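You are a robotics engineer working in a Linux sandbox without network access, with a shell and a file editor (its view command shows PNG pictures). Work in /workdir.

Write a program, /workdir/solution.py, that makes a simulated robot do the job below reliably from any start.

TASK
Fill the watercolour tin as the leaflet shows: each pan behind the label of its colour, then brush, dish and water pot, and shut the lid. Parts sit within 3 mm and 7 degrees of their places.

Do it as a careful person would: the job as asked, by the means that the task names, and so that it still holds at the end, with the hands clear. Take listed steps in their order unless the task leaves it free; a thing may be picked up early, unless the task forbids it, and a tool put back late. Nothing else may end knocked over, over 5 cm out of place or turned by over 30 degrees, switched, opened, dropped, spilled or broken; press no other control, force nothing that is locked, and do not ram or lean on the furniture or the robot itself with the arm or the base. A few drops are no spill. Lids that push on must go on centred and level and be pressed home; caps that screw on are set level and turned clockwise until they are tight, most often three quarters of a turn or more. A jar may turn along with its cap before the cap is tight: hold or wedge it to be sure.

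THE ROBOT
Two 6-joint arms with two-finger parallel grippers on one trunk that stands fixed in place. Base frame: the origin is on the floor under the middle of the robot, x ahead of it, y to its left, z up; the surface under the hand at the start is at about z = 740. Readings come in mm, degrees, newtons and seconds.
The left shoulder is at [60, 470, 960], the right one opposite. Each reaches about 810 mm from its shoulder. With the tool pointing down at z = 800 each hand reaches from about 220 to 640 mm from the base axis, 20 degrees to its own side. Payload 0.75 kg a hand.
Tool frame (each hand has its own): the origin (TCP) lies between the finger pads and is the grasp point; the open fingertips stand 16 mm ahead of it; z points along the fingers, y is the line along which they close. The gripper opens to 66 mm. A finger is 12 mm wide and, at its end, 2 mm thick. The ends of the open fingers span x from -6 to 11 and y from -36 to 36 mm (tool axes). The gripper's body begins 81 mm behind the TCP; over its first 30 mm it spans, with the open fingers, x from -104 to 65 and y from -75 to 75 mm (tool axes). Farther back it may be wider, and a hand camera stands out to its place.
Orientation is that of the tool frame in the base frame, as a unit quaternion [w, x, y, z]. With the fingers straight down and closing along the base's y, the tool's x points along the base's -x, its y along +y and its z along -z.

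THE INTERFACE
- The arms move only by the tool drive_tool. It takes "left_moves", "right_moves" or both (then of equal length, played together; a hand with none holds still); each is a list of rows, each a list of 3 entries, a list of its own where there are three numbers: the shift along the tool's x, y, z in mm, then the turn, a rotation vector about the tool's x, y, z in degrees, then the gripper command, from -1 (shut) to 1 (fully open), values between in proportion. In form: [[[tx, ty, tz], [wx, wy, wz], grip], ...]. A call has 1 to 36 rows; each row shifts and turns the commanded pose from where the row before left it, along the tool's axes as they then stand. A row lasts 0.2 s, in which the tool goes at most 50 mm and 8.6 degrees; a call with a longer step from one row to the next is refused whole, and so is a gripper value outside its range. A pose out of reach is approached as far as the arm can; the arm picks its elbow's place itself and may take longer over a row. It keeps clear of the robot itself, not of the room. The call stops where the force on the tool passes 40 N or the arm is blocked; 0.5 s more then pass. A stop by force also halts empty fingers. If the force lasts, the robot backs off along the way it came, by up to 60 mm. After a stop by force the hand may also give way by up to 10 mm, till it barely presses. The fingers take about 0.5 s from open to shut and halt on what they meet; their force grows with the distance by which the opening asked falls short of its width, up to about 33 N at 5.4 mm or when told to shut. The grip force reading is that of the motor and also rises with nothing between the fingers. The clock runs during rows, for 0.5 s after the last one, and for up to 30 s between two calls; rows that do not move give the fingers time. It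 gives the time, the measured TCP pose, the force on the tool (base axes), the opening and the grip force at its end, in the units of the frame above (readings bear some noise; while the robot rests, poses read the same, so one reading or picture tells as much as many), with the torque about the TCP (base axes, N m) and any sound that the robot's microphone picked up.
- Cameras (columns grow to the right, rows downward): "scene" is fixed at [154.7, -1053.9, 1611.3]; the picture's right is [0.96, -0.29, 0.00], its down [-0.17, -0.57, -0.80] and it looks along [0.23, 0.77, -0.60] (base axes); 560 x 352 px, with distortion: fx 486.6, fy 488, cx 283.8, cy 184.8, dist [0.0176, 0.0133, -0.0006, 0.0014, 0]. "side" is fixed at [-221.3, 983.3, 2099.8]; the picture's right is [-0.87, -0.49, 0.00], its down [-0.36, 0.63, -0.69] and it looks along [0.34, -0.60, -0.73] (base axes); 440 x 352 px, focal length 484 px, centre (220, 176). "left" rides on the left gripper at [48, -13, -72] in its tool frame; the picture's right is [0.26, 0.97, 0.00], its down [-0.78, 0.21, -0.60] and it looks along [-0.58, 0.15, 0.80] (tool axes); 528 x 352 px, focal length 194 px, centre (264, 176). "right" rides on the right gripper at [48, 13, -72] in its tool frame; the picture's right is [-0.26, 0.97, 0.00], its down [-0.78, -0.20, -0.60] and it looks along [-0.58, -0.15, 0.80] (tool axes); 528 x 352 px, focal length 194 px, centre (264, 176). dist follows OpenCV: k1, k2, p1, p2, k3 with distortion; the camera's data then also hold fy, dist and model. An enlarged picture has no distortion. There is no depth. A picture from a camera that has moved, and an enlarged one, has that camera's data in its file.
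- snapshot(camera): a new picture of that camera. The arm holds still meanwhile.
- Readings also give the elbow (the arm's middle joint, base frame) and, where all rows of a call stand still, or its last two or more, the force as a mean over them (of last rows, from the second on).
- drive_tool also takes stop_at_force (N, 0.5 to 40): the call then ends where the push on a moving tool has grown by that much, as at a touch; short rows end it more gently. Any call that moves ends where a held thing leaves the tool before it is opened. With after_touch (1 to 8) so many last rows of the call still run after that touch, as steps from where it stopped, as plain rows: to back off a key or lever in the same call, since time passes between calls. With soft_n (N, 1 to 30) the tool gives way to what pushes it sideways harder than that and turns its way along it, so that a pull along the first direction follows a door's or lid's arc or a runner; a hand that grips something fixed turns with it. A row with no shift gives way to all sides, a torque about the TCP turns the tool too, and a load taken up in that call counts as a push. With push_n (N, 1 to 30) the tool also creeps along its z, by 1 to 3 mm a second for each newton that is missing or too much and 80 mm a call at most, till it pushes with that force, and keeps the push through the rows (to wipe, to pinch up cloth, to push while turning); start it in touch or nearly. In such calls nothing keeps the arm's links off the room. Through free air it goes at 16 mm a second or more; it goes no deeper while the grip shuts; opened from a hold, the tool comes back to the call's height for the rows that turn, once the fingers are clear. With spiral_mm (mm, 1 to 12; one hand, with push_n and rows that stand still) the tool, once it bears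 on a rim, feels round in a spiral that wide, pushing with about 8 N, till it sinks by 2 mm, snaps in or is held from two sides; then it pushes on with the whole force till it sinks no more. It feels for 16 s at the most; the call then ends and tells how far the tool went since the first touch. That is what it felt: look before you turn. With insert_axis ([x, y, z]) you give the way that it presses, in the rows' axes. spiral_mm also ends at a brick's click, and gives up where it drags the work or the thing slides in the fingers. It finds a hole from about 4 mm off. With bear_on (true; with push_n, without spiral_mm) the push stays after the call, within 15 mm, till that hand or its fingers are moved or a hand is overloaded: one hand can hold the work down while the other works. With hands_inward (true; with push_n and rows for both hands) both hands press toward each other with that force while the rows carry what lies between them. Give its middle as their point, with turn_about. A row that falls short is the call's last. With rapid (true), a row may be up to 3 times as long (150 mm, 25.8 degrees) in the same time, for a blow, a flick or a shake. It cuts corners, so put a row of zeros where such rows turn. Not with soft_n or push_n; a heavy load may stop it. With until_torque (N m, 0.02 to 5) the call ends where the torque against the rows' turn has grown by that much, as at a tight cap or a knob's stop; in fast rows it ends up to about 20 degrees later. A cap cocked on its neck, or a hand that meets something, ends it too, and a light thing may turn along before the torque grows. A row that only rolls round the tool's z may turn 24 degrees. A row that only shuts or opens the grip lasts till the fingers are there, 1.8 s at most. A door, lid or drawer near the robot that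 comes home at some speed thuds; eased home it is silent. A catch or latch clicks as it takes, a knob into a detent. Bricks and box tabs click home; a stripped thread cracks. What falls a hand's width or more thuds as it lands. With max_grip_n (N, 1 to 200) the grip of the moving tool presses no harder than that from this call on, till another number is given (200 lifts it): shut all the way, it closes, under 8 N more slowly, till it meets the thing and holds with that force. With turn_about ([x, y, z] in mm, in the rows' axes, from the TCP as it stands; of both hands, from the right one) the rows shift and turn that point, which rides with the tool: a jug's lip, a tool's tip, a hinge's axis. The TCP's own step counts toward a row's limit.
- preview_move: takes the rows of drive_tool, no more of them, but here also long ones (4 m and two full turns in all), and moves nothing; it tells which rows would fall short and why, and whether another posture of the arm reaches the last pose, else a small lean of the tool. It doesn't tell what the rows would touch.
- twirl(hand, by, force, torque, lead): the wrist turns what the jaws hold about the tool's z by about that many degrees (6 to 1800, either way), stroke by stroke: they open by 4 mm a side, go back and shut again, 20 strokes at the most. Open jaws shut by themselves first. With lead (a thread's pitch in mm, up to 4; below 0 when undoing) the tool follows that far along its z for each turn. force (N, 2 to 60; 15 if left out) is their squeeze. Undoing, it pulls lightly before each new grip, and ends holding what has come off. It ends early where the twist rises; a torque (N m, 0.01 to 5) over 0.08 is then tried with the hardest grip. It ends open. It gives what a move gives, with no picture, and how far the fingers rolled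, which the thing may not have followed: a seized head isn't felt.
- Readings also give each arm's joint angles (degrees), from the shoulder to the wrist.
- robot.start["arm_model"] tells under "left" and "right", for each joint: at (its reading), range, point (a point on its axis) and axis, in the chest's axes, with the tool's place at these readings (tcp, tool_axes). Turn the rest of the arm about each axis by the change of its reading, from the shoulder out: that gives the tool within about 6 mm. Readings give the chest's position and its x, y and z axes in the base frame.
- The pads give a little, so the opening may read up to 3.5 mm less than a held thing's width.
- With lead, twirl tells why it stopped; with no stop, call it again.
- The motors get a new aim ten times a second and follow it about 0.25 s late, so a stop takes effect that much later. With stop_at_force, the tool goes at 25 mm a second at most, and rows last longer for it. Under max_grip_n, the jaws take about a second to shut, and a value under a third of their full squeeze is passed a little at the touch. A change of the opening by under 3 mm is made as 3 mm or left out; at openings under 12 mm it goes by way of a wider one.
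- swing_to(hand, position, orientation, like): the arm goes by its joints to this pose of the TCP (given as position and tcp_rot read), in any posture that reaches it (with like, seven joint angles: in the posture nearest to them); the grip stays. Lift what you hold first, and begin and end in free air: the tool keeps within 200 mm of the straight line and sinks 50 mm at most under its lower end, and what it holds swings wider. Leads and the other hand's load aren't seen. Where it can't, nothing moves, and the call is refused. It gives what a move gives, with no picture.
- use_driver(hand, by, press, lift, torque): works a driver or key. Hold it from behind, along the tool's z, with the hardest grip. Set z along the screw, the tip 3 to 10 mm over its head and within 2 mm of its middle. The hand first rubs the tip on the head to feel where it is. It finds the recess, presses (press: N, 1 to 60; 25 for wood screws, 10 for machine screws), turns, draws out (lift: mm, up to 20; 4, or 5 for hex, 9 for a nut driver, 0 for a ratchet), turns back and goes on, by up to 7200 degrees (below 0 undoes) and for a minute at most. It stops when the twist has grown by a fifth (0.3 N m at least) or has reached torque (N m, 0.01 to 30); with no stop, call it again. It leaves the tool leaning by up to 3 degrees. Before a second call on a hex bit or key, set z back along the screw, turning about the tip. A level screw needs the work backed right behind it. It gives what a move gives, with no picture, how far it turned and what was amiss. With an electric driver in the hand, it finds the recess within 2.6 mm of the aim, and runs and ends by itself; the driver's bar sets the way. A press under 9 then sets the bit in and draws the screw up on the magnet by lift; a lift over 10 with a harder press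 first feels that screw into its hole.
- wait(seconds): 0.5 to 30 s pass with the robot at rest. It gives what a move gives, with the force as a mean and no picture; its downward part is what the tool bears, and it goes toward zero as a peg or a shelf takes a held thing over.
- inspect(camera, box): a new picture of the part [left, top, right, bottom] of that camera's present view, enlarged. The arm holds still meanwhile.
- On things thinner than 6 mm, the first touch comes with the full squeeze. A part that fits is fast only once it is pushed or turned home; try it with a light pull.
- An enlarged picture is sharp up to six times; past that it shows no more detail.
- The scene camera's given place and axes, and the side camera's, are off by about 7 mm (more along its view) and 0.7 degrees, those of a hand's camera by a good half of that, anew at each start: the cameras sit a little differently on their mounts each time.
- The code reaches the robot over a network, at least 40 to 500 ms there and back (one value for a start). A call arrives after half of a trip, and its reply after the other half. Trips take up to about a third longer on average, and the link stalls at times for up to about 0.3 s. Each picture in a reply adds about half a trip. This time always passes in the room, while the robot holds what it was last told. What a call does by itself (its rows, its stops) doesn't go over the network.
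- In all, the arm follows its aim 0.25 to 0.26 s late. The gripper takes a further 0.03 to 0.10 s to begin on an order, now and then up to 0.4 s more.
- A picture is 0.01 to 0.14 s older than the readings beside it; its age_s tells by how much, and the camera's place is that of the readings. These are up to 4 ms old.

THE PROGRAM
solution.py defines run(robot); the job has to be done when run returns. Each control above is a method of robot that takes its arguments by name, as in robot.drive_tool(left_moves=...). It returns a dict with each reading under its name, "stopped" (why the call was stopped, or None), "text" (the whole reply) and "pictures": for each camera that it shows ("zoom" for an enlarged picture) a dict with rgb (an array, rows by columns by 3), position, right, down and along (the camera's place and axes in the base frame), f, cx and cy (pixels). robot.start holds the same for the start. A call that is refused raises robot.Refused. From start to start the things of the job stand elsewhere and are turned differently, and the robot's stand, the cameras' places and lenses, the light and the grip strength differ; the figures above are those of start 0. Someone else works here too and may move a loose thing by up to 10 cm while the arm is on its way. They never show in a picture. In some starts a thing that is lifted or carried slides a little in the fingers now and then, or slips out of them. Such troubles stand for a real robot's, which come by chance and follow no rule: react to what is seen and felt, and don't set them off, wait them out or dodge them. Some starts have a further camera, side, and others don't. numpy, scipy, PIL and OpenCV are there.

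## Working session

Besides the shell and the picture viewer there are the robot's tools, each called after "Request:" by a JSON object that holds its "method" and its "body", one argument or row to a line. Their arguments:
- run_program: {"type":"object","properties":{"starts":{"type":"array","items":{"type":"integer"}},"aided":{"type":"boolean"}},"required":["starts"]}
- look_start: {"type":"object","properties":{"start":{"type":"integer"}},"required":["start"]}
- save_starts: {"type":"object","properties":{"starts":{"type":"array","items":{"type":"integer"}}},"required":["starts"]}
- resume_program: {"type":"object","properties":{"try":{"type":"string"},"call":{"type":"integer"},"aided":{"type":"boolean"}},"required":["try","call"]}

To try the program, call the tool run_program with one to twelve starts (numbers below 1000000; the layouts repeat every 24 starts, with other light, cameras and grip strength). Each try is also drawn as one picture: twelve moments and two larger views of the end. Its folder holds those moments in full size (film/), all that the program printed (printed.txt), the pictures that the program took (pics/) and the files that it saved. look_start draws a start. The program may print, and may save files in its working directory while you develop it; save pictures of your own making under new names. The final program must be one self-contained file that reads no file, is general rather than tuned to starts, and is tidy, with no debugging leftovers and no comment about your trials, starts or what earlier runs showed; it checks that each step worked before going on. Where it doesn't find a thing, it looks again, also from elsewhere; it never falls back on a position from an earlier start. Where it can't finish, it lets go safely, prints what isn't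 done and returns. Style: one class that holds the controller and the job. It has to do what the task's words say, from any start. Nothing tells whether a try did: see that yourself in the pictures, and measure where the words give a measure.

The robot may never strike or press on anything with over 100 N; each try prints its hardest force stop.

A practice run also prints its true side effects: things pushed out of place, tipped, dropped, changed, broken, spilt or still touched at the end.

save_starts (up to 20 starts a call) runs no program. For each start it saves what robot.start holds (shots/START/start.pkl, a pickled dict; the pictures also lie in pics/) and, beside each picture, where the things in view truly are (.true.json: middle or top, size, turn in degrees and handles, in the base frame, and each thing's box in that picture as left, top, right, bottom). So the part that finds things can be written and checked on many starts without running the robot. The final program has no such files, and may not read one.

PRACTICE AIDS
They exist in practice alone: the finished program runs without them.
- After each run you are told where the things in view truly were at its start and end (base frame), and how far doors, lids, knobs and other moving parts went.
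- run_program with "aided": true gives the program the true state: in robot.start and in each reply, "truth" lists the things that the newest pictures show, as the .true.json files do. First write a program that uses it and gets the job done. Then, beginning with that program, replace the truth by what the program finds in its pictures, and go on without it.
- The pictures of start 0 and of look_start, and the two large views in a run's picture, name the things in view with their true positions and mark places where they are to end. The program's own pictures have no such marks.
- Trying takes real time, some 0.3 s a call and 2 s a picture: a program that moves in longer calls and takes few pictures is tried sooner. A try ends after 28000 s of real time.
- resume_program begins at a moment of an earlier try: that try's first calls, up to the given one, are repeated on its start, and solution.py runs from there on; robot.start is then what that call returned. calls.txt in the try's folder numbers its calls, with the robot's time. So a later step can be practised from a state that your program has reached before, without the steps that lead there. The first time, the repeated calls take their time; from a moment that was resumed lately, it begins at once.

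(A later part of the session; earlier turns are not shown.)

View /workdir/pics/m.png

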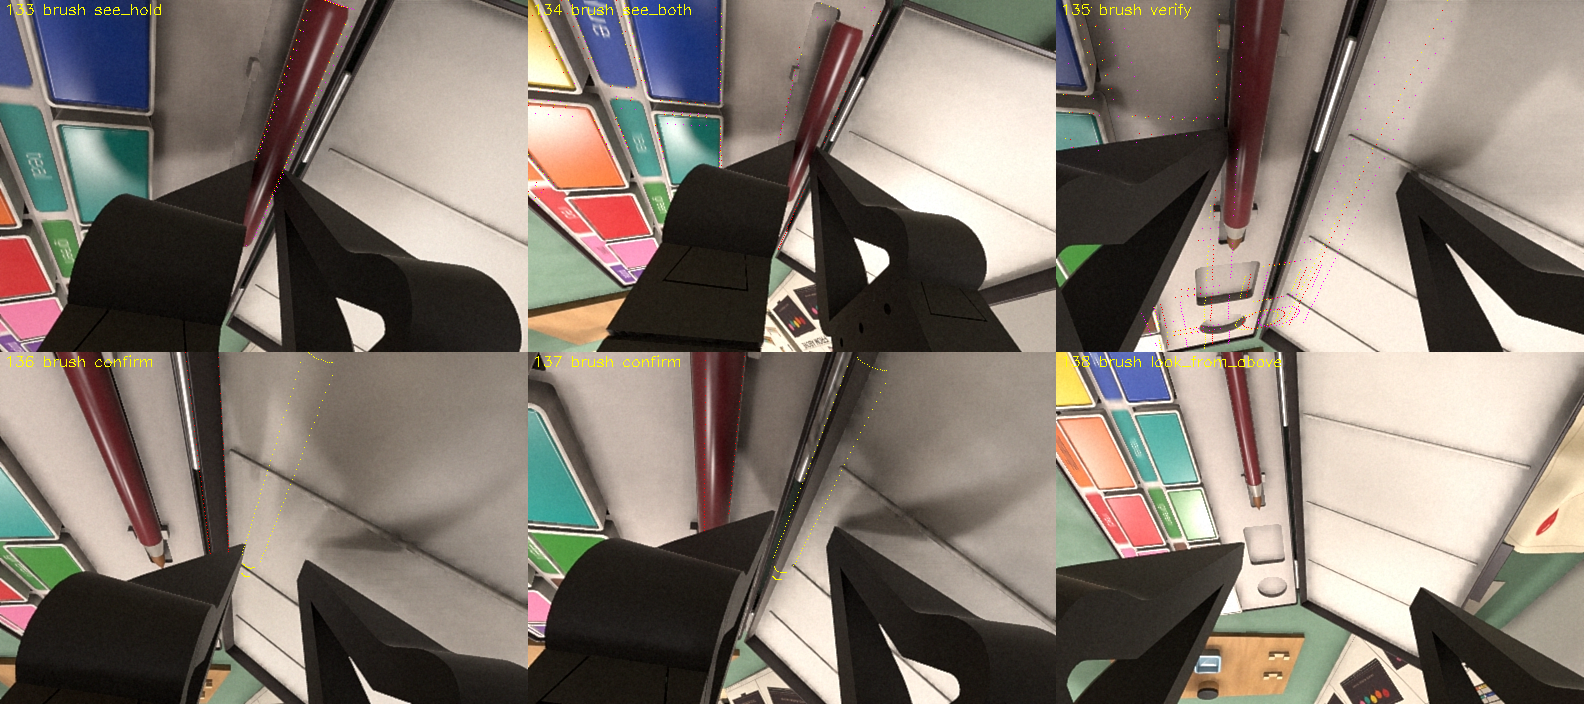

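```bash
cd /workdir && wc -l job.py && sed -n 1,420p job.py
```

```text
1239 job.py
"""Fills the watercolour tin with its ten pans, brush, dish and water pot, and shuts the lid.

Poses are 4 x 4 matrices in mm and degrees. A hand's frame lies between its fingertips, a part's in the middle
of its top, and the tin's in the middle of its insert, with x along the rows and y toward the hinge.
An edge model is an array of rows: a point, the edge's direction there, and the direction to its brighter side.
"""
from itertools import product
from types import SimpleNamespace

import cv2
import numpy as np
from numpy.linalg import inv, norm
from scipy.optimize import least_squares, linear_sum_assignment
from scipy.spatial.transform import Rotation


def turn(vector):
    return Rotation.from_rotvec(np.radians(vector)).as_matrix()


def turn_of(matrix):
    return np.degrees(Rotation.from_matrix(matrix[:3, :3]).as_rotvec())


def frame(place=(0, 0, 0), rotation=None):
    pose = np.eye(4)
    pose[:3, 3] = place
    if rotation is not None:
        pose[:3, :3] = rotation
    return pose


def frames(vectors):
    """Poses from rows of three turns and three shifts."""
    poses = np.tile(np.eye(4), (len(vectors), 1, 1))
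    poses[:, :3, :3], poses[:, :3, 3] = turn(vectors[:, :3]), vectors[:, 3:]
    return poses


def level(place, yaw):
    return frame(place, turn([0, 0, yaw]))


def yaw_of(pose):
    return np.degrees(np.arctan2(pose[1, 0], pose[0, 0]))


def tilt_of(pose):
    return np.degrees(np.arccos(min(abs(pose[2, 2]), 1)))


def raised(pose, height):
    return frame([0, 0, height]) @ pose


def carry(pose, points):
    return np.asarray(points, float) @ pose[:3, :3].T + pose[:3, 3]


def carry_edges(pose, edges):
    return np.hstack([carry(pose, edges[:, :3]), edges[:, 3:6] @ pose[:3, :3].T, edges[:, 6:] @ pose[:3, :3].T])


def gap(a, b):
    return norm(a[:3, 3] - b[:3, 3]), norm(turn_of(inv(a) @ b))


def blend(a, b, share):
    return frame(a[:3, 3] + share * (b[:3, 3] - a[:3, 3]), a[:3, :3] @ turn(share * turn_of(inv(a) @ b)))


def between(a, b, step, angle=8.):
    count = int(max(np.array(gap(a, b)) / [step, angle])) + 1
    return [blend(a, b, (k + 1) / count) for k in range(count)]


def pointing_down(yaw, lean=0, roll=0):
    """A hand's rotation; it leans toward the side of its camera and rolls toward a finger."""
    return turn([0, 0, yaw]) @ turn([roll, 0, 0]) @ np.diag([-1., 1, -1]) @ turn([0, -lean, 0])


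def lattice(xs, ys, zs):
    return np.array(list(product(xs, ys, zs)), float)


def corners(length, width, height):
    return lattice((-length / 2, length / 2), (-width / 2, width / 2), (0, -height))


def distance_to_box(points, pose, size):
    beyond = np.abs(carry(inv(pose), points) + [0, 0, size[2] / 2]) - np.array(size) / 2
    return (norm(beyond.clip(0), axis=1) + beyond.max(1).clip(None, 0)).min()


def line(a, b, bright, count, margin=.1):
    a, b = np.array(a, float), np.array(b, float)
    points = a + np.linspace(margin, 1 - margin, count)[:, None] * (b - a)
    return np.hstack([points, np.tile(np.r_[(b - a) / norm(b - a), bright], (count, 1))])


def rectangle(x, y, length, width, out, counts=(10, 6), margin=.12):
    a, b = length / 2, width / 2
    return np.vstack([edge for s in (-1, 1) for edge in (
        line([x - a, y + s * b, 0], [x + a, y + s * b, 0], [0, s * out, 0], counts[0], margin),
        line([x + s * a, y - b, 0], [x + s * a, y + b, 0], [s * out, 0, 0], counts[1], 1.4 * margin))])


def circle(x, y, radius, count=36):
    a = np.arange(count) * 2 * np.pi / count
    c, s, zero = np.cos(a), np.sin(a), 0 * a
    return np.c_[x + radius * c, y + radius * s, zero, -s, c, zero, c, s, zero]


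def wall_edges(eye):
    edges = rectangle(0, 0, 258.6, 154.6, -1, (50, 40), .03)
    slant = ((eye - edges[:, :3]) * edges[:, 6:]).sum(1) / eye[2]
    edges[slant < 0, 2] = 3.7
    return edges[slant < 1]


def pot_edges(eye):
    edges = circle(0, 0, 16, 96)
    edges[edges[:, 6:8] @ eye[:2] > 16, 2] = -5
    return edges


def brush_edges(eye):
    around = np.arctan2(eye[1], eye[2] + 6)
    edges = []
    for s in (-1, 1):
        out = np.array([0, s * np.cos(around), -s * np.sin(around)])
        edges.append(line(5.2 * out + [-60, 0, -6], 5.7 * out + [36, 0, -6], out, 40, .04))
    for x, radius, bright, count in ((35.7, 4.6, 1, 14), (45.7, 3.2, -1, 24), (-59.5, 4.8, -1, 14)):
        a = around + np.linspace(-.9, .9, count)
        c, s, zero = np.cos(a), np.sin(a), 0 * a
        edges.append(np.c_[zero + x, radius * s, radius * c - 6, zero, c, -s, zero + bright, zero, zero])
    return np.vstack(edges)


def face_edges(eye):
    """The balloons on the lid and its outline, in the frame of its hinge, without the front with the catch."""
    edges = [carry_edges(frame([x, y, FACE]), circle(0, 0, 14, 16) * [1, 1.15, 1, 1, 1, 1, -1, -1, 1])
             for x, y in BALLOONS]
    for height, out in ((FACE, 1), (2, -1)):
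        ring = carry_edges(frame([0, -79.5, height]), rectangle(0, 0, 260.4, 156.6, 1, (30, 30), .05))
        sight, ring[:, 8] = eye - ring[:, :3], out
        outline = ((sight * ring[:, 6:])[:, :2].sum(1) > 0) != (sight[:, 2] * out > 0)
        edges.append(ring[outline & (ring[:, 7] >= 0)])
    return np.vstack(edges)


def sample(image, pixels):
    flat = (pixels.reshape(-1, 2) - .5).astype('f4')
    padded = np.concatenate([flat, np.zeros((4096 - len(flat) % 4096, 2), 'f4')]).reshape(-1, 4096, 2)
    values = cv2.remap(image, padded, None, cv2.INTER_LINEAR, borderValue=(np.nan,) * 4)
    return values.reshape((-1,) + image.shape[2:])[:len(flat)].reshape(pixels.shape[:-1] + image.shape[2:])


def chroma(rgb):
    log = np.log(np.asarray(rgb, 'f4') + 15)
    return np.stack([log[..., 0] - log[..., 1], log[..., 2] - (log[..., 0] + log[..., 1]) / 2], -1)


def colour_misfit(seen, paint):
    """How badly a paint explains a seen colour, allowing for shade and for bluish glare."""
    light, glare = np.meshgrid(np.geomspace(.2, 3, 40), np.linspace(0, 1, 50) ** 2.5)
    shown = 255 * (light[..., None] * (np.array(paint) / 255) ** 2.2 + glare[..., None] * [.88, 1, 1.13]) ** (1 / 2.2)
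    return (norm(shown - seen, axis=2) + 18 * glare + 8 * np.abs(np.log(light))).min()


TABLE, BOARD, INSERT, TRAVEL, OVER_LID = 740., 749., 750.3, 790., 940.
REACH = 585.
TIPS = frame([3.9, 0, 14.4])
JOINTS = [0, 1, 3, 4, 5, 6]
FINGER = np.array([[x, y, -z] for z, y, back, front in (
    (0, 0, -5, 5), (0, 2, -5, 5), (7, 5, -7, 6), (14, 8, -10, 8), (25, 13, -15, 10), (45, 23, -24, 14))
    for x in (back, 0, front)], float)
FINGER_BLOCKS = (((5, 0, 0), (-5, 0, 0), (5, 2, 0), (14, 23, -45), (14, 0, -45), (-24, 3, -50), (-24, 30, -50)),
                 [*lattice((-120, 6), (10, 58), (-52, -70)), (6, 18, -40), (6, 56, -40)])
BODY = np.vstack([lattice((-32, 0, 32), range(-75, 76, 15), (-95, -125)),
                  lattice(range(-104, -32, 15), range(-40, 41, 20), (-95, -125)),
                  lattice((35, 50, 65), range(-30, 31, 15), (-80, -110))])

COLOURS = dict(blue=(31, 62, 152), teal=(16, 130, 126), green=(52, 130, 46), brown=(82, 49, 28), white=(190, 192, 192),
               yellow=(178, 152, 10), orange=(184, 81, 14), red=(148, 29, 33), pink=(177, 88, 126),
               purple=(89, 47, 131))
WELLS = {name: ((i % 5 - 2) * 50.9, (-1.8, -46.8)[i // 5]) for i, name in enumerate(COLOURS)}
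SLOTS = dict(WELLS, brush=(-60.1, 51.8), dish=(42.1, 51.8), pot=(99.2, 51.8))
TIN_EDGES = np.vstack([rectangle(x, y, 48.2, 29.2, 1) for x, y in WELLS.values()]
                      + [rectangle(x, y - 22.57, 45.7, 10.87, 1, (10, 2), .2)
                         for name, (x, y) in WELLS.items() if name != 'white']
                      + [rectangle(*SLOTS['brush'], 122.6, 12.9, 1, (20, 3), .15),
                         rectangle(*SLOTS['dish'], 45.2, 35.3, 1, margin=.2), circle(*SLOTS['pot'], 16.5)])
TIN_PAINT = np.array(
    [[x + dx, y - 22.57 + dy, 0, *COLOURS[name]] for name, (x, y) in WELLS.items()
     for dx in (-19, -14, 14, 19) for dy in (-3, 3)]
    + [[x + dx, y + dy, 0, 200, 200, 200] for x, y in WELLS.values()
       for dx, dy in ((-14, -15.5), (14, -15.5), (25.4, -22.5), (25.4, 0))]
    + [[x, y, 0, 200, 200, 200] for x in range(-120, 121, 20) for y in (20, 30, 72)], float)
TIN_WALLS = ([(frame([0, y, 3.7]), (264, 3, 14)) for y in (-78, 78)]
             + [(frame([x, 0, 3.7]), (3, 159, 14)) for x in (-130.5, 130.5)])
HINGE, FACE = (0, 79, 3.7), 16
LID_OPEN, LID_RAISED, LID_SIZE = 135, 66, (264, 166, 17.5)
BALLOONS = {(-73.4, -48.2): (200, 62, 72), (-36.7, -56): (230, 115, 65), (0, -48.2): (215, 185, 50),
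            (36.7, -56): (50, 145, 150), (73.4, -48.2): (215, 105, 155)}
LID_PAINT = np.array(
    [[x + dx, y + dy, FACE, *paint] for (x, y), paint in BALLOONS.items() for dx in (-5, 5) for dy in (-7, 7)]
    + [[x, y, FACE, 75, 65, 72] for x in range(-110, 111, 44) for y in (-135, -100, -17)])
FORKS = ((105, 60, 8), (80, 60, 8), (105, 48, 8), (105, 60, -10), (105, 48, -10), (80, 60, 20), (60, 60, 20),
         (60, 60, 28), (105, 40, -20))
RIM = rectangle(0, 0, 47.35, 28.2, -1, (20, 12)), rectangle(0, 0, 44.9, 25.75, 1, (20, 12))
HALF_TURNS = [level((0, 0, 0), yaw) for yaw in (0, 180)]
QUARTER_TURNS = [level((0, 0, 0), yaw) for yaw in (0, 180, 90, 270)]
ALL_TURNS = [level((0, 0, 0), yaw) for yaw in range(0, 360, 30)]
ROLLS = [frame([0, 0, -6], turn([roll, 0, 0])) @ frame([0, 0, 6]) for roll in (0, 10, -10, 20, -20, 30, -30)]

# top: usual height when loose; seat: height of the top over the insert when home; grip: where the fingertips go;
# sides: the ways it can be taken; alike: the turns that leave it looking the same; patch: where its colour shows.
PAN = SimpleNamespace(
    size=(47, 28, 14), top=BOARD + 12, seat=7.7, grip=(0, 0, -7.5), sides=QUARTER_TURNS, alike=HALF_TURNS, period=180,
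    free=np.ones(6), edges=lambda eye: np.vstack(RIM), tone=lambda rgb: rgb.min(2),
    patch=lattice(range(-16, 17, 4), (-8, 0, 8), (-1,)))
PALE_PAN = SimpleNamespace(**dict(vars(PAN), edges=lambda eye: RIM[0]))
DISH = SimpleNamespace(
    size=(44, 34.4, 15), top=BOARD + 13, seat=7, grip=(0, 0, -7.5), sides=QUARTER_TURNS, alike=HALF_TURNS,
    period=180, free=np.ones(6), edges=lambda eye: rectangle(0, 0, 44.3, 34.5, -1, (28, 20), .15),
    tone=lambda rgb: (rgb @ [-.7, 0, 1] + 60).clip(0), patch=lattice(range(-18, 19, 4), (-13, 0, 13), (0,)))
POT = SimpleNamespace(
    size=(32, 32, 19), top=BOARD + 17, seat=12.2, grip=(0, 0, -8), sides=ALL_TURNS, alike=ALL_TURNS, period=1,
    free=np.array([1, 1, 0, 1, 1, 1]), edges=pot_edges, tone=lambda rgb: rgb.max(2),
    patch=lattice(range(-9, 10, 3), (-9, 0, 9), (0,)))
BRUSH = SimpleNamespace(
    size=(120, 12, 12), top=BOARD + 16, seat=8.7, grip=(-3, 0, -8.5), alike=ROLLS, period=360, edges=brush_edges,
    free=np.array([0, 1, 1, 1, 1, 1]), sides=[roll @ side for roll in ROLLS[:5] for side in HALF_TURNS],
    tone=lambda rgb: 150 * (rgb[..., 1] + 8.) / (rgb[..., 0] + 8.),
    patch=lattice(range(-50, 31, 8), (-2, 0, 2), (-1,)))
PARTS = ([(name, PAN, paint) for name, paint in COLOURS.items()]
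         + [('brush', BRUSH, (100, 42, 48)), ('dish', DISH, (76, 105, 125)), ('pot', POT, (62, 66, 70))])


class Trouble(Exception):
    """A step did not work out."""


class Job:
    def __init__(self, robot):
        self.robot = robot
        self.random = np.random.default_rng(0)
        self.arms = [self.make_arm(name, side) for name, side in (('left', 1), ('right', -1))]
        self.arm = self.arms[1]
        self.tin = level([450, -30, INSERT], -90)
        self.surveyed = self.mat = None
        self.lid_angle = LID_OPEN
        self.ready = self.full = self.pressed = self.shut = False
        self.parts = [SimpleNamespace(name=name, kind=kind, paint=paint, slot=frame([*SLOTS[name], kind.seat]),
                                      pose=None, colour=None, last=None, rest=None, misses=[], seated=False, relays=0,
                                      tries=0)
                      for name, kind, paint in PARTS]

    # Kinematics

    def make_arm(self, name, side):
        start = self.robot.start
        model, chest = start['arm_model'][name], np.array(start['chest position'])
        axes = np.array(model['axis'])[JOINTS]
        arm = SimpleNamespace(
            name=name, side=side, axes=axes / norm(axes, axis=1)[:, None],
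            points=np.array(model['point'])[JOINTS] + chest, zero=np.array(model['at'])[JOINTS],
            limits=np.array(model['range'])[JOINTS],
            home=frame(model['tcp'] + chest, Rotation.from_matrix(np.array(model['tool_axes']).T).as_matrix()),
            base=np.eye(4), offset=np.zeros(6), white=np.full(3, 200.), grip=1., part=None, hold=None, parked=False,
            lag=np.array([[.1, 1., .85, .12, .2, .2], [-.1, -.3, -.15, -.12, -.2, -.2]]))
        self.read(arm, start)
        picture = start['pictures'][name]
        axes = Rotation.from_matrix(np.c_[picture['right'], picture['down'], picture['along']]).as_matrix()
        arm.eye = inv(arm.tool @ TIPS) @ frame(picture['position'], axes)
        return arm

    @staticmethod
    def forward(arm, joints):
        pose, columns = np.eye(4), []
        for axis, point, spin in zip(arm.axes, arm.points, turn(arm.axes * (joints - arm.zero)[:, None])):
            columns.append((pose[:3, :3] @ axis, carry(pose, point)))
            pose = pose @ frame(point - spin @ point, spin)
        pose = pose @ arm.home
        axes, points = np.array(columns).transpose(1, 0, 2)
        return pose, np.vstack([np.radians(np.cross(axes, pose[:3, 3] - points)).T, axes.T])

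    def inverse(self, arm, tool, joints):
        for _ in range(40):
            pose, jacobian = self.forward(arm, joints)
            error = np.r_[tool[:3, 3] - pose[:3, 3], turn_of(tool @ inv(pose))]
            if norm(error) < .003:
                return joints
            step = np.linalg.solve(jacobian.T @ jacobian + 1e-3 * np.eye(6), jacobian.T @ error)
            joints = joints + step * min(1, 20 / np.abs(step).max())
        raise Trouble('a pose is out of reach')

    def hand(self, arm, joints=None):
        """Where the fingertips truly are at these joint readings."""
        return arm.base @ self.forward(arm, (arm.joints if joints is None else joints) + arm.offset)[0] @ TIPS

    def joints_for(self, arm, hand, near=None):
        if near is None:
            towards = hand[:3, 3] - arm.points[1]
            waist = -arm.side * np.degrees(np.arctan2(towards[1], towards[0]))
            near = np.array([waist, 25, 70, 0, 75, (arm.side * yaw_of(hand) + waist) % 360 - 180])
        return self.inverse(arm, inv(arm.base) @ hand @ inv(TIPS), near + arm.offset) - arm.offset

    @staticmethod
    def wrist(arm, hand):
        """From the shoulder to the wrist."""
        return carry(hand, [0, 0, -200] - TIPS[:3, 3]) - carry(arm.base, arm.points[1])

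    def reaches(self, arm, hand, limit=REACH, margin=10):
        if not 260 < norm(self.wrist(arm, hand)) < limit:
            return False
        try:
            joints = self.joints_for(arm, hand)
        except Trouble:
            return False
        return joints[4] > 12 and min((joints - arm.limits[:, 0]).min(), (arm.limits[:, 1] - joints).min()) > margin

    def within_reach(self, arm, hand):
        wrist = self.wrist(arm, hand)
        share = np.sqrt(max((REACH + 8) ** 2 - wrist[2] ** 2, 0)) / norm(wrist[:2])
        return frame([*(wrist[:2] * min(share - 1, 0)), 0]) @ hand

    # Moving

    def read(self, arm, reply):
        arm.tool = frame(reply[arm.name + '_position'],
                         Rotation.from_quat(np.roll(reply[arm.name + '_tcp_rot'], -1)).as_matrix())
        arm.joints = self.inverse(arm, arm.tool, np.array(reply[arm.name + '_joint angles'])[JOINTS])
        arm.opening = reply[arm.name + '_opening']

    def anchor(self, arm):
        """Sets the commanded pose, which is not reported, to a known one."""
        quaternion = np.roll(Rotation.from_matrix(arm.tool[:3, :3]).as_quat(), 1)
        arm.command = arm.tool
        try:
            self.read(arm, self.robot.swing_to(hand=arm.name, position=arm.tool[:3, 3].tolist(),
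                                               orientation=quaternion.tolist(),
                                               like=np.insert(arm.joints, 2, 0).tolist()))
        except self.robot.Refused:
            self.read(arm, self.robot.wait(seconds=.5))

    def drive(self, arm, commands, rest=0):
        rows = []
        for command in commands:
            for pose in between(arm.command, command, 49, 8.5):
                step = inv(arm.command) @ pose
                rows.append([step[:3, 3].round(1).tolist(), turn_of(step).round(2).tolist(), arm.grip])
                arm.command = arm.command @ frame(rows[-1][0], turn(rows[-1][1]))
        rows += [[[0, 0, 0], [0, 0, 0], arm.grip]] * rest
        for first in range(0, len(rows), 36):
            reply = self.robot.drive_tool(**{arm.name + '_moves': rows[first:first + 36]})
            self.read(arm, reply)
            if reply['stopped']:
                raise Trouble('the %s arm was stopped: %s' % (arm.name, reply['stopped']))

    def aim(self, arm, joints, way):
        """The command that brings the joints there against sag and friction, moving each the given way."""
        wrist = self.wrist(arm, self.hand(arm, joints))
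        backward, forward = arm.lag + np.outer([.0029, .0013], [0, norm(wrist[:2]), 0, 0, 0, 0])
        return self.forward(arm, joints - (backward + forward) / 2 - way * (forward - backward) / 2)[0]

    def move(self, arm, *goals, step=35.):
        pose, joints, commands = self.hand(arm), arm.joints, []
        for goal in goals:
            for pose in between(pose, goal, step):
                wanted = self.joints_for(arm, pose, joints)
                way, joints = np.clip((wanted - joints) / .2, -1, 1), wanted
                commands.append(self.aim(arm, joints, way))
        self.drive(arm, commands + [commands[-1], self.aim(arm, joints, 0)])
        if gap(self.hand(arm), pose)[0] > 25:
            raise Trouble('the %s arm did not arrive' % arm.name)

    def ease(self, arm, goal, learn=.3, brief=False):
        """A short, exact move that ends slowly, or a brief one that keeps up its push. Returns its miss."""
        joints = self.joints_for(arm, goal, arm.joints)
        way = np.clip((joints - arm.joints) / .04, -1, 1)
        start, end = arm.command, self.aim(arm, joints, way)
        count = 7 + int(gap(start, end)[0] / 15)
        shares = 1 - (1 - np.arange(1, count + 2).clip(0, count) / count) ** 2.5
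        self.drive(arm, between(start, end, 6) if brief else
                   [blend(start, end, share) for share in shares] + [self.aim(arm, joints, 0)])
        moved = np.flatnonzero(np.abs(way) == 1)
        arm.lag[(way[moved] > 0).astype(int), moved] += learn * (arm.joints - joints)[moved].clip(-.6, .6)
        return (self.hand(arm) - goal)[:3, 3]

    def lower(self, arm, goal, clear):
        """Steers the hand down onto a pose till it meets something; above clear it cannot. Returns the height left."""
        aim = height = (self.hand(arm) - goal)[2, 3]
        while aim > -3.5 and height - aim < 4:
            aim = max(min(aim, height) - 2.5, -3.5)
            height = aim + self.ease(arm, raised(goal, aim), .35 * (aim > clear), brief=True)[2]
        self.drive(arm, [self.aim(arm, arm.joints, 0)])
        return height

    def set_opening(self, arm, opening, rest=3):
        arm.grip = float(np.clip(opening / 33 - 1, -1, 1))
        self.drive(arm, [], rest)

    def hinge(self, angle):
        return self.tin @ frame(HINGE, turn([-angle, 0, 0]))

    def lid(self, angle):
        """The middle of the lid's outer face."""
        return self.hinge(angle) @ frame([0, -LID_SIZE[1] / 2, LID_SIZE[2]])

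    @staticmethod
    def hull(hand, opening):
        finger = FINGER + [0, opening / 2, 0]
        return carry(hand, np.vstack([finger, finger * [1, -1, 1], BODY]))

    def travel(self, arm, goal):
        """Goes to a pose as low as the open lid allows, so that a part that slips has not far to fall."""
        self.engage(arm)
        start = self.hand(arm)
```

```bash
cd /workdir && sed -n 420,860p job.py
```

```text
        start = self.hand(arm)
        spin = self.hand(arm, (arm.joints + self.joints_for(arm, goal)) / 2)[:3, :3]
        routes = []
        for height, detour in ((0, 0), (0, 60), (50, 0), (50, 60), (110, 0), (150, 60)):
            first, last = (raised(pose, max(TRAVEL + height - pose[2, 3], 0)) for pose in (start, goal))
            middle = frame((first + last)[:3, 3] / 2 - detour * self.tin[:3, 1], spin)
            route = [self.within_reach(arm, pose) for pose in (first, middle, last)] + [goal]
            room = min(self.room_by_lid(arm, pose) for a, b in zip(route[:2], route[1:]) for pose in between(a, b, 15))
            routes.append((min(room, 25, self.room_by_lid(arm, goal) - 1), -len(routes), route))
        self.move(arm, *max(routes)[2])

    def room_by_lid(self, arm, hand):
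        points = self.hull(hand, arm.opening)
        if arm.part:
            points = np.vstack([points, carry(hand @ arm.hold, corners(*arm.part.kind.size))])
        return distance_to_box(points, self.lid(self.lid_angle), LID_SIZE)

    def engage(self, arm):
        for other in self.arms:
            if other is not arm and not other.parked:
                self.park(other)
        self.arm, arm.parked = arm, False

    def park(self, arm):
        self.arm = arm
        start, goal = self.hand(arm), frame([330, 450 * arm.side, 960], pointing_down(0))
        first = self.within_reach(arm, raised(start, max(900 - start[2, 3], 0)))
        spin = self.hand(arm, (arm.joints + self.joints_for(arm, goal)) / 2)[:3, :3]
        self.move(arm, first, self.within_reach(arm, frame((first + goal)[:3, 3] / 2, spin)), goal)
        arm.parked = True

    def nearest_arm(self, place):
        return min(self.arms, key=lambda arm: norm(place - arm.points[1]))

    # Pictures

    def look(self, arm, target=None, zoom=2.):
        if target is None:
            picture = self.robot.snapshot(camera=arm.name)['pictures'][arm.name]
        else:
            whole = self.robot.start['pictures'][arm.name]
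            size = np.array(whole['rgb'].shape[1::-1])
            point = carry(inv(self.hand(arm) @ arm.eye), target)
            middle = point[:2] / point[2] * whole['f'] + size / 2
            corner = np.clip(middle - size / zoom / 2, 0, size - size / zoom)
            box = np.r_[corner, corner + size / zoom].round().astype(int).tolist()
            picture = self.robot.inspect(camera=arm.name, box=box)['pictures']['zoom']
        hand = self.hand(arm)
        return SimpleNamespace(rgb=picture['rgb'], f=picture['f'], centre=np.array([picture['cx'], picture['cy']]),
                               hand=hand, camera=hand @ arm.eye, opening=arm.opening, white=arm.white)

    def look_from_above(self, arm, target, distance, yaw, zoom=None, least_lean=0):
        sight = arm.eye[:3, :3] @ [0, -.55, 1]
        axis = np.cross(target - arm.points[1], [0, 0, 1])
        for lean in range(least_lean, 52, 3):
            rotation = turn(lean * axis / norm(axis)) @ pointing_down(yaw)
            pose = frame(target - rotation @ (arm.eye[:3, 3] + distance * sight / norm(sight)), rotation)
            if self.reaches(arm, pose, REACH - 10) and self.room_by_lid(arm, pose) > 15:
                self.engage(arm)
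                if not arm.part:
                    arm.grip = 1.
                self.travel(arm, pose)
                return self.look(arm, target if zoom else None, zoom)
        return None

    @staticmethod
    def project(view, poses, points):
        poses = inv(view.camera) @ poses
        seen = np.asarray(points, float) @ np.swapaxes(poses[..., :3, :3], -1, -2) + poses[..., None, :3, 3]
        return seen[..., :2] / np.maximum(seen[..., 2:], 1) * view.f + view.centre

    def hidden(self, view, solids=(), holding=False):
        """The part of a picture that the fingers and the given solids cover."""
        solids, y = list(solids), view.opening / 2
        for s in (-1, 1):
            if not holding or s * carry(inv(view.hand), view.camera[:3, 3])[1] > y:
                solids += [(view.hand, (np.array(block) + [0, y, 0]) * [1, s, 1]) for block in FINGER_BLOCKS]
        mask = np.zeros(view.rgb.shape[:2], 'u1')
        for pose, points in solids:
            outline = cv2.convexHull(self.project(view, pose, points).clip(-9999, 9999).astype('i4'))
            cv2.fillConvexPoly(mask, outline, 1)
        return mask > 0

    @staticmethod
    def tone(view, kind=PAN):
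        return cv2.GaussianBlur(kind.tone(view.rgb).astype('f4'), (0, 0), .7)

    def colours_at(self, view, pose, points):
        image = (view.rgb * 200. / view.white).astype('f4')
        image[self.hidden(view)] = np.nan
        return sample(image, self.project(view, pose, points))

    def colour_of(self, view, kind, pose):
        """The colour of a part where it has least glare, or None if too little of it shows."""
        seen = self.colours_at(view, pose, kind.patch)
        seen = seen[np.isfinite(seen).all(1)]
        if len(seen) < len(kind.patch) / 3:
            return None
        return np.median(seen[np.argsort(seen.min(1))[:len(seen) // 2]], 0)

    def in_sight(self, view, mask, pose, edges):
        return edges[sample(mask.astype('f4'), self.project(view, pose, edges[:, :3])) == 0]

    def find_edges(self, view, image, pose, edges, reach):
        at, ahead, aside = (self.project(view, pose, edges[:, :3] + .1 * d) for d in (0, edges[:, 3:6], edges[:, 6:]))
        along = (ahead - at) / (norm(ahead - at, axis=1)[:, None] + 1e-9)
        normal = along[:, ::-1] * [-1, 1]
        normal *= np.sign(((aside - at) * normal).sum(1))[:, None]
        steps = np.arange(-reach - 1.5, reach + 1.6, .5)
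        across = at[:, None] + steps[:, None] * normal[:, None]
        profile = sum(sample(image, across + k * along[:, None]) for k in (-1.5, -.5, .5, 1.5)) / 4
        seen = np.isfinite(profile).all(1)
        profile = np.nan_to_num(profile)
        rise = profile[:, 4:] - profile[:, :-4]
        contrast = (rise / ((profile[:, 4:] + profile[:, :-4]) / 2 + 10))[:, 1:-1]
        peak = (rise[:, 1:-1] >= rise[:, :-2]) & (rise[:, 1:-1] > rise[:, 2:]) & (contrast > .035)
        score = peak * np.sqrt(contrast.clip(0, .35)) * np.exp(-.5 * (steps[3:-3] / reach) ** 2)
        best, rows = score.argmax(1), np.arange(len(edges))
        a, b, c = (rise[rows, best + k] for k in range(3))
        shift = steps[best + 3] + .25 * (a - c) / np.minimum(a - 2 * b + c, -1e-6)
        return at + shift[:, None] * normal, normal, seen & (score[rows, best] > 0)

    def fit(self, view, image, guess, start, edges, reaches, spread):
        """Lays an edge model on a picture. Returns its pose and how many, and what share, of its points fit."""
        if len(edges) < 12:
            return start, 0, 0.
        x = np.r_[turn_of(inv(guess) @ start), (inv(guess) @ start)[:3, 3]]
        for reach in reaches:
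            at, normal, found = self.find_edges(view, image, guess @ frames(x[None])[0], edges, reach)
            for _ in range(8):
                pixels = self.project(view, guess @ frames(x + .01 * np.eye(7, 6, -1)), edges[found, :3])
                misses, *nudged = ((pixels - at[found]) * normal[found]).sum(2)
                slopes = (nudged - misses) / .01
                weighted = slopes / (1 + (misses / max(reach / 5, .4)) ** 2)
                x -= np.linalg.solve(weighted @ slopes.T + np.diag(spread ** -2.), weighted @ misses + x / spread ** 2)
        hits = int((np.abs(misses) < 1.3).sum())
        return guess @ frames(x[None])[0], hits, hits / len(edges)

    def contrast(self, view, image, poses, edges, width):
        bright, dark = (sample(image, self.project(view, poses, edges[:, :3] + s * width * edges[:, 6:]))
                        for s in (1, -1))
        return np.nan_to_num(np.log((bright + 10) / (dark + 10)).clip(-.4, .4)).mean(1)

    def search(self, score, pose, spread, count):
        """The best scoring pose around a guess; spread gives three turns and three shifts."""
        xs = self.random.normal(size=(count, 6)) * spread
        xs[0] = 0
        for k in range(9):
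            scores = np.concatenate([score(pose @ frames(xs[i:i + 4000])) for i in range(0, len(xs), 4000)])
            best = xs[np.argsort(-scores)[:25]]
            noise = self.random.normal(size=(400, 6)) * np.minimum(spread, [4, 4, 4, 10, 10, 10]) * .5 * .72 ** k
            xs = np.vstack([best, best[self.random.integers(0, 25, 400)] + noise])
        return pose @ frames(best)[0], scores.max()

    def match(self, view, kind, guess, spread, pivot=None, guide=slice(None)):
        """The pose of a part near a guess and the share of its edges that fit. A held part turns about the pivot."""
        image, mask = self.tone(view, kind), self.hidden(view, holding=pivot is not None)
        spread = np.array(spread) * (kind.free if pivot is None else 1) + .01
        pivot = guess if pivot is None else pivot
        edges = carry_edges(inv(pivot) @ guess, kind.edges(carry(inv(guess), view.camera[:3, 3])))
        masked = np.where(mask, np.nan, image)
        pose, _ = self.search(lambda poses: self.contrast(view, masked, poses, edges[guide], .6), pivot, spread,
                              int(2000 + 200 * spread[3] ** 2))
        pose, hits, share = self.fit(view, image, pivot, pose, self.in_sight(view, mask, pose, edges), (4, 3, 2),
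                                     spread / 3)
        return pose @ inv(pivot) @ guess, share * (hits >= 40)

    def see_part(self, view, kind, guess, tilt, yaw, shift, height):
        """The pose of a part near a guess, with the given uncertainties, or None if it is not there."""
        pose, share = self.match(view, kind, guess, [tilt, tilt, yaw, shift, shift, height])
        return pose if share > .58 else None

    def paint_match(self, view, image, poses, paint):
        seen = sample(image, self.project(view, poses, paint[:, :3]))
        valid, wanted = np.isfinite(seen[..., :1]), chroma(paint[:, 3:] + 25)
        count = valid.sum(1, keepdims=True) + 1e-3
        seen = np.nan_to_num(seen)
        a = (seen - seen.sum(1, keepdims=True) / count) * valid
        b = (wanted - (wanted * valid).sum(1, keepdims=True) / count) * valid
        match = (a * b).sum((1, 2)) / np.sqrt((a * a).sum((1, 2)) * (b * b).sum((1, 2)) + 9)
        return match * (count[:, 0, 0] / len(wanted)) ** .1

    def tin_edges(self, view, tin, solids):
        """The edges of the tin, and of the pans in it, that a picture shows."""
        seated = [part for part in self.parts if part.seated]
        covered = [*solids] + [(tin @ part.slot, corners(*part.kind.size[:2], part.kind.seat)) for part in seated]
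        low = np.vstack([TIN_EDGES, wall_edges(carry(inv(tin), view.camera[:3, 3]))])
        rims = np.vstack([low[:0]] + [carry_edges(part.rest, RIM[part.name != 'white'][::2]) for part in seated
                                      if part.kind is PAN])
        masks = [cv2.dilate(self.hidden(view, things).astype('u1'), np.ones((5, 5))) for things in (covered, solids)]
        return np.vstack([self.in_sight(view, mask, tin, edges) for mask, edges in zip(masks, (low, rims))])

    def see_tin(self, view, tilt, yaw, shift, height, solids=()):
        """The pose of the tin, by the colours of its labels and then by its edges, or None if it is not there."""
        paint = np.vstack([TIN_PAINT] + [[[*point, *part.paint] for point in carry(part.slot, part.kind.patch[::4])]
                                         for part in self.parts if part.seated and part.kind is PAN])
        image, colours = self.tone(view), chroma(cv2.GaussianBlur(view.rgb, (0, 0), 1))
        colours[self.hidden(view, solids)] = np.nan
        below = carry(inv(self.tin), carry(view.camera, [0, 0, 60])) * [1, 0, 0] + [0, -20, 0]
        pivot = frame(below.clip(-100, 100))
        guess = level([*carry(self.tin, pivot[:3, 3])[:2], INSERT], yaw_of(self.tin))
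        rough, match = self.search(lambda poses: self.paint_match(view, colours, poses @ inv(pivot), paint), guess,
                                   np.array([tilt, tilt, yaw, shift, shift, height]), int(2500 + 10 * shift ** 2))
        edges = carry_edges(inv(pivot), self.tin_edges(view, rough @ inv(pivot), solids))
        if len(edges) < 30:
            return None
        fine, _ = self.search(lambda poses: self.contrast(view, image, poses, edges[::1 + len(edges) // 200], 1), rough,
                              np.array([tilt / 3, tilt / 3, 1.5, 3, 3, height / 2]), 5000)
        best = 0, None
        for start in (guess, rough, fine):
            edges = carry_edges(inv(pivot), self.tin_edges(view, start @ inv(pivot), solids))
            pose, hits, share = self.fit(view, image, guess, start, edges, (5, 3, 2),
                                         np.array([tilt, tilt, 25, 50, 50, height]) / 3)
            painted, away = self.paint_match(view, colours, pose[None] @ inv(pivot), paint), gap(pose, guess)[0]
            if hits >= 30 and (share > .55 and painted > max(.6, .8 * match) or share > .8 and away < 6 and match < .8):
                best = max(best, (share - .02 * min(away / shift, 3) ** 2, pose @ inv(pivot)), key=lambda fit: fit[0])
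        return best[1]

    def see_lid(self, view):
        """How far the lid stands open, by how far its white inner side reaches; leaning forward, that is shaded."""
        for angle in range(LID_OPEN, 80, -10):
            seen = self.colours_at(view, self.hinge(angle), lattice(range(-100, 101, 20), range(-146, -40, 8), (10,)))
            if (seen.min(1) > 140).sum() > 5 * (seen.min(1) <= 140).sum():
                return angle
        return LID_RAISED

    def see_face(self, view):
        """The pose of the hinge by the picture on the lid, or None if that does not show."""
        colours = chroma(cv2.GaussianBlur(view.rgb, (0, 0), 1))
        colours[self.hidden(view)] = np.nan
        best = .8, None
        for angle in (0, 25, 45):
            hinge = frame(HINGE, turn([-angle, 0, 0]))
            tin, match = self.search(lambda poses: self.paint_match(view, colours, poses @ hinge, LID_PAINT),
                                     level([*self.tin[:2, 3], INSERT], yaw_of(self.tin)),
                                     np.array([0, 0, 9, 40, 40, 0]), 20000)
            pose = tin @ hinge
            for reaches in ((10, 7, 5), (5, 3, 2)):
                edges = self.in_sight(view, self.hidden(view), pose, face_edges(carry(inv(pose), view.camera[:3, 3])))
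                pose, _, share = self.fit(view, self.tone(view, POT), tin @ hinge, pose, edges, reaches,
                                          np.array([10, .3, 5, 15, 15, 15]))
            best = max(best, (share * (match > .7), pose), key=lambda fit: fit[0])
        return best[1]

    def candidates(self, view, kind, middle, count):
        """The places in a picture where the outline of a kind of part fits best, with their scores."""
        steps = np.arange(-220., 221)
        grid = np.stack([*np.meshgrid(middle[0] + steps, middle[1] + steps), np.full((441, 441), kind.top)], -1)
        image = np.where(self.hidden(view), np.nan, np.log(self.tone(view, kind) + 10))
        slopes = np.nan_to_num(np.gradient(sample(image, self.project(view, np.eye(4), grid))))
        slopes /= np.hypot(norm(slopes, axis=0), .06)
        best, yaws = np.zeros(grid.shape[:2]), np.zeros(grid.shape[:2])
        edges, half = kind.edges(np.array([0, 0, 300.])), int(kind.size[0] * .6)
        for yaw in range(0, kind.period, 3):
            spin = turn([0, 0, yaw])
            columns, rows = (edges[:, :3] @ spin.T + half).round().astype(int).T[:2]
            kernels = np.zeros((2, 2 * half + 1, 2 * half + 1), 'f4')
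            np.add.at(kernels, (slice(None), rows, columns), (edges[:, 6:] @ spin.T).T[1::-1] / len(edges))
            score = sum(cv2.filter2D(slope, -1, kernel) for slope, kernel in zip(slopes, kernels))
            yaws[score > best], best = yaw, np.maximum(best, score)
        for _ in range(count):
            row, column = np.unravel_index(best.argmax(), best.shape)
            yield level(grid[row, column], yaws[row, column]), best[row, column]
            cv2.circle(best, (int(column), int(row)), int(kind.size[0] / 2), 0, -1)

    # Calibration

    def calibrate_eye(self, arm):
        """Finds where the hand's camera sits by the fingertips that it shows."""
        view = self.look(arm, self.hand(arm)[:3, 3], 2.2)
        image, y = self.tone(view, POT), arm.opening / 2 - .26
        edges = np.vstack([edge for s in (-1, 1) for edge in (
            line([4.94, s * y, 0], [-4.94, s * y, 0], [0, -.7 * s, .7], 14),
            line([4.94, s * (y + 2), 0], [7.7, s * (y + 8.1), -14], [1, 0, .3], 14),
            line([-4.94, s * y, 0], [-9.84, s * (y + 1.33), -14], [-.5, -.85 * s, 0], 14))])
        pose, _ = self.search(lambda poses: self.contrast(view, image, poses, edges[::2], 1.2), view.hand,
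                              np.array([0, 0, 0, 7, 7, 7]), 20000)
        pose, hits, _ = self.fit(view, image, view.hand, pose, edges, (6, 4, 3, 2), np.array([.2, .2, .2, 25, 25, 25]))
        return hits, inv(pose) @ view.camera

    def calibrate_joints(self, arm, sightings):
        """Finds the errors of the joint readings that make all sightings agree on one level tin."""
        def misses(x):
            tin, out = level([x[6], x[7], INSERT + x[9]], x[8]), [x[:6] / 3.5, [x[9] / .5]]
            for joints, seen in sightings:
                pose = self.forward(arm, joints + x[:6])[0] @ TIPS
                error = inv(tin) @ pose @ seen
                out += [error[:3, 3], turn_of(error) / .3, (pose - self.forward(arm, joints)[0] @ TIPS)[:3, 3] / 12]
            return np.concatenate(out)

        tin = self.hand(arm, sightings[-1][0]) @ sightings[-1][1]
        x = least_squares(misses, np.r_[arm.offset, tin[:2, 3], yaw_of(tin), 0], loss='soft_l1').x
        arm.offset, self.tin = x[:6], level([x[6], x[7], INSERT], x[8])

    def grey_of(self, view, tin):
        """How the camera shows the neutral insert."""
        strip = lattice(range(-120, 121, 20), (20, 30), (0,))
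        return np.nanmedian(self.colours_at(view, tin, strip), 0) * view.white / 200

    def calibrate(self, arm):
        eyes = []
        for x, y in ((410, 0), (410, 130), (330, 260), (330, -60)):
            if max((hits for hits, _ in eyes), default=0) < 70:
                self.look_from_above(arm, np.array([x, y * arm.side, INSERT]), 330, 0)
                eyes.append(self.calibrate_eye(arm))
        hits, arm.eye = max(eyes, key=lambda eye: eye[0])
        if hits < 50:
            raise Trouble('the %s camera does not show the fingertips' % arm.name)
        for _ in range(3):
            view = self.survey_tin(arm)
            sightings = [(arm.joints, inv(view.hand) @ self.tin)]
            greys = [self.grey_of(view, self.tin)]
            self.calibrate_joints(arm, sightings)
            for x, distance, yaw, lean in ((60, 200, 90, 0), (10, 170, 90, 28), (60, 180, 45, 0)):
                view = self.look_from_above(arm, carry(self.tin, [-x * arm.side, -25, 0]), distance, -yaw * arm.side,
                                            least_lean=lean)
                if view:
                    tin = self.see_tin(view, 2, 3, 10, 6)
                    if tin is None or gap(tin, self.tin)[0] > 25:
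                        break
                    sightings.append((arm.joints, inv(view.hand) @ tin))
                    greys.append(self.grey_of(view, tin))
                    self.calibrate_joints(arm, sightings)
            else:
                arm.white = np.nanmedian(greys, 0)
                return
        raise Trouble('the tin does not keep still')

    def prepare(self):
        """Calibrates both arms, makes them agree on where the tin stands and finds the parts beside it."""
        tins = []
        for arm in self.arms[::-1]:
            arm.base = np.eye(4)
            self.calibrate(arm)
            tins.append(self.tin)
        for arm in self.arms[::-1] * 3:
            self.survey_tin(arm)
            seen = level([*self.tin[:2, 3], INSERT], yaw_of(self.tin))
            if gap(seen, tins[-2])[0] < 7:
                arm.base, self.tin = tins[-1] @ inv(seen), tins[-1]
                break
            tins.append(seen)
        self.survey_tin(arm)
        for side, x in product((arm.side, -arm.side), (390, 530)):
            self.scan_at(x, self.tin[1, 3] + 305 * side)
        self.ready = True

    # Finding things

    def survey_tin(self, arm):
        """Finds the tin from high above, wherever it stands, and keeps the picture of the mat around it."""
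        for x, y in ((0, 0), (90, 0), (0, 110), (0, -110), (-90, 0), (0, 220), (0, -220)):
            target = np.array([self.tin[0, 3] + x - 85, self.tin[1, 3] + y, INSERT])
            view = self.look_from_above(arm, target, 320, yaw_of(self.tin) + 90 - 15 * arm.side)
            hinge = self.see_face(view) if view and self.full else None
            if hinge is not None:
                self.lid_angle = -np.degrees(np.arctan2(hinge[2, 1], hinge[2, 2]))
                self.tin = level([*hinge[:2, 3], INSERT], yaw_of(hinge)) @ frame([0, -HINGE[1], 0])
                return view
            tin = self.see_tin(view, 2, 14, 60, 4, self.load(arm)) if view else None
            if tin is not None:
                self.tin, self.surveyed, self.mat = tin, tin, view
                self.lid_angle = self.see_lid(view) if self.full else LID_OPEN
                return view
        raise Trouble('the tin is not to be seen')

    def load(self, arm):
        return [(self.hand(arm) @ arm.hold, corners(*arm.part.kind.size))] if arm.part else []

    def over_tin(self, place, margin=0):
        x, y, _ = carry(inv(self.tin), place)
        return abs(x) < 135 + margin and -83 - margin < y < 200

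    @staticmethod
    def missed_at(part, pose):
        return any(gap(pose, miss)[0] < 18 for miss in part.misses)

    def may_lie_at(self, part, pose):
        """Empty wells look much like parts, so the tin is searched only for a part that was lost over it."""
        return not self.over_tin(pose[:3, 3]) or part.last is not None and self.over_tin(part.last, 50)

    def scan(self, view, middle):
        """Notes the loose parts that a picture shows."""
        loose = [part for part in self.parts if not part.seated]
        found = []
        for model, kind, count, least in ((PAN, PAN, 14, .42), (PALE_PAN, PAN, 20, .75), (DISH, DISH, 5, .72),
                                          (POT, POT, 4, .62), (BRUSH, BRUSH, 2, .62)):
            owners = [part for part in loose if part.kind is kind]
            for pose, score in self.candidates(view, model, middle, count) if owners else ():
                colour = self.colour_of(view, kind, pose) if score > least else None
                if colour is not None and any(colour_misfit(colour, part.paint) < 21 and self.may_lie_at(part, pose)
                                              for part in owners):
                    found.append(SimpleNamespace(kind=kind, pose=pose, colour=colour, trust=1.2, doubt=20 - 20 * score))
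        things = []
        for thing in sorted(found, key=lambda thing: thing.doubt):
            others = [other.pose for other in things] + [self.tin @ part.slot for part in self.parts if part.seated]
            if all(norm((thing.pose - other)[:2, 3]) > 23 for other in others):
                things.append(thing)
        self.name_things(things)

    def name_things(self, things):
        """Gives each loose part the thing, newly seen or known, that has its colour."""
        loose, things = [part for part in self.parts if not part.seated], list(things)
        for part in loose:
            if part.pose is not None:
                same = [thing for thing in things if thing.kind is part.kind and gap(thing.pose, part.pose)[0] < 22]
                for thing in same:
                    thing.colour = min(thing.colour, part.colour, key=np.min)
                if not same:
                    things.append(SimpleNamespace(kind=part.kind, pose=part.pose, colour=part.colour, trust=1, doubt=6))
        costs = np.full((len(loose), len(things) + len(loose)), 50.)
        for (i, part), (k, thing) in product(enumerate(loose), enumerate(things)):
            costs[i, k] = (thing.trust * colour_misfit(thing.colour, part.paint) + thing.doubt
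                           + 12 * self.missed_at(part, thing.pose) + 99 * (thing.kind is not part.kind))
        for part, k in zip(loose, linear_sum_assignment(costs)[1]):
            part.pose, part.colour = (things[k].pose, things[k].colour) if k < len(things) else (None, None)

    def scan_at(self, x, y, unrest=0.):
        """Scans a place; with unrest, from a viewpoint that is varied at random."""
        dx, dy, distance, yaw = unrest * self.random.uniform([-30, -30, -80, -15], [30, 30, 0, 45])
        target = np.array([x + dx, y + dy, BOARD])
        arm = self.nearest_arm(target)
        view = self.look_from_above(arm, target, 270 + distance, (yaw - 105) * arm.side, 1.5)
        if view:
            self.scan(view, target)

    def find(self, part):
        """Looks for a part, first around where it last was and then all over the table."""
        places = [(x, self.tin[1, 3] + y) for y in (305, -305, 200, -200, 420, -420, 90, -90) for x in (340, 540)]
        if part.last is not None:
            around = [(0, 0), (-70, 70), (70, -70), (70, 70), (-70, -70)]
            places = [part.last[:2] + shift for shift in around] + sorted(places, key=lambda p: norm(p - part.last[:2]))
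        for x, y in places:
            self.scan_at(x, y, min(part.tries / 3, 1))
            if part.pose is not None and not self.missed_at(part, part.pose):
                return
        part.misses.clear()
        if part.pose is None:
            raise Trouble('it is not to be seen')

    def lose(self, part, place):
```

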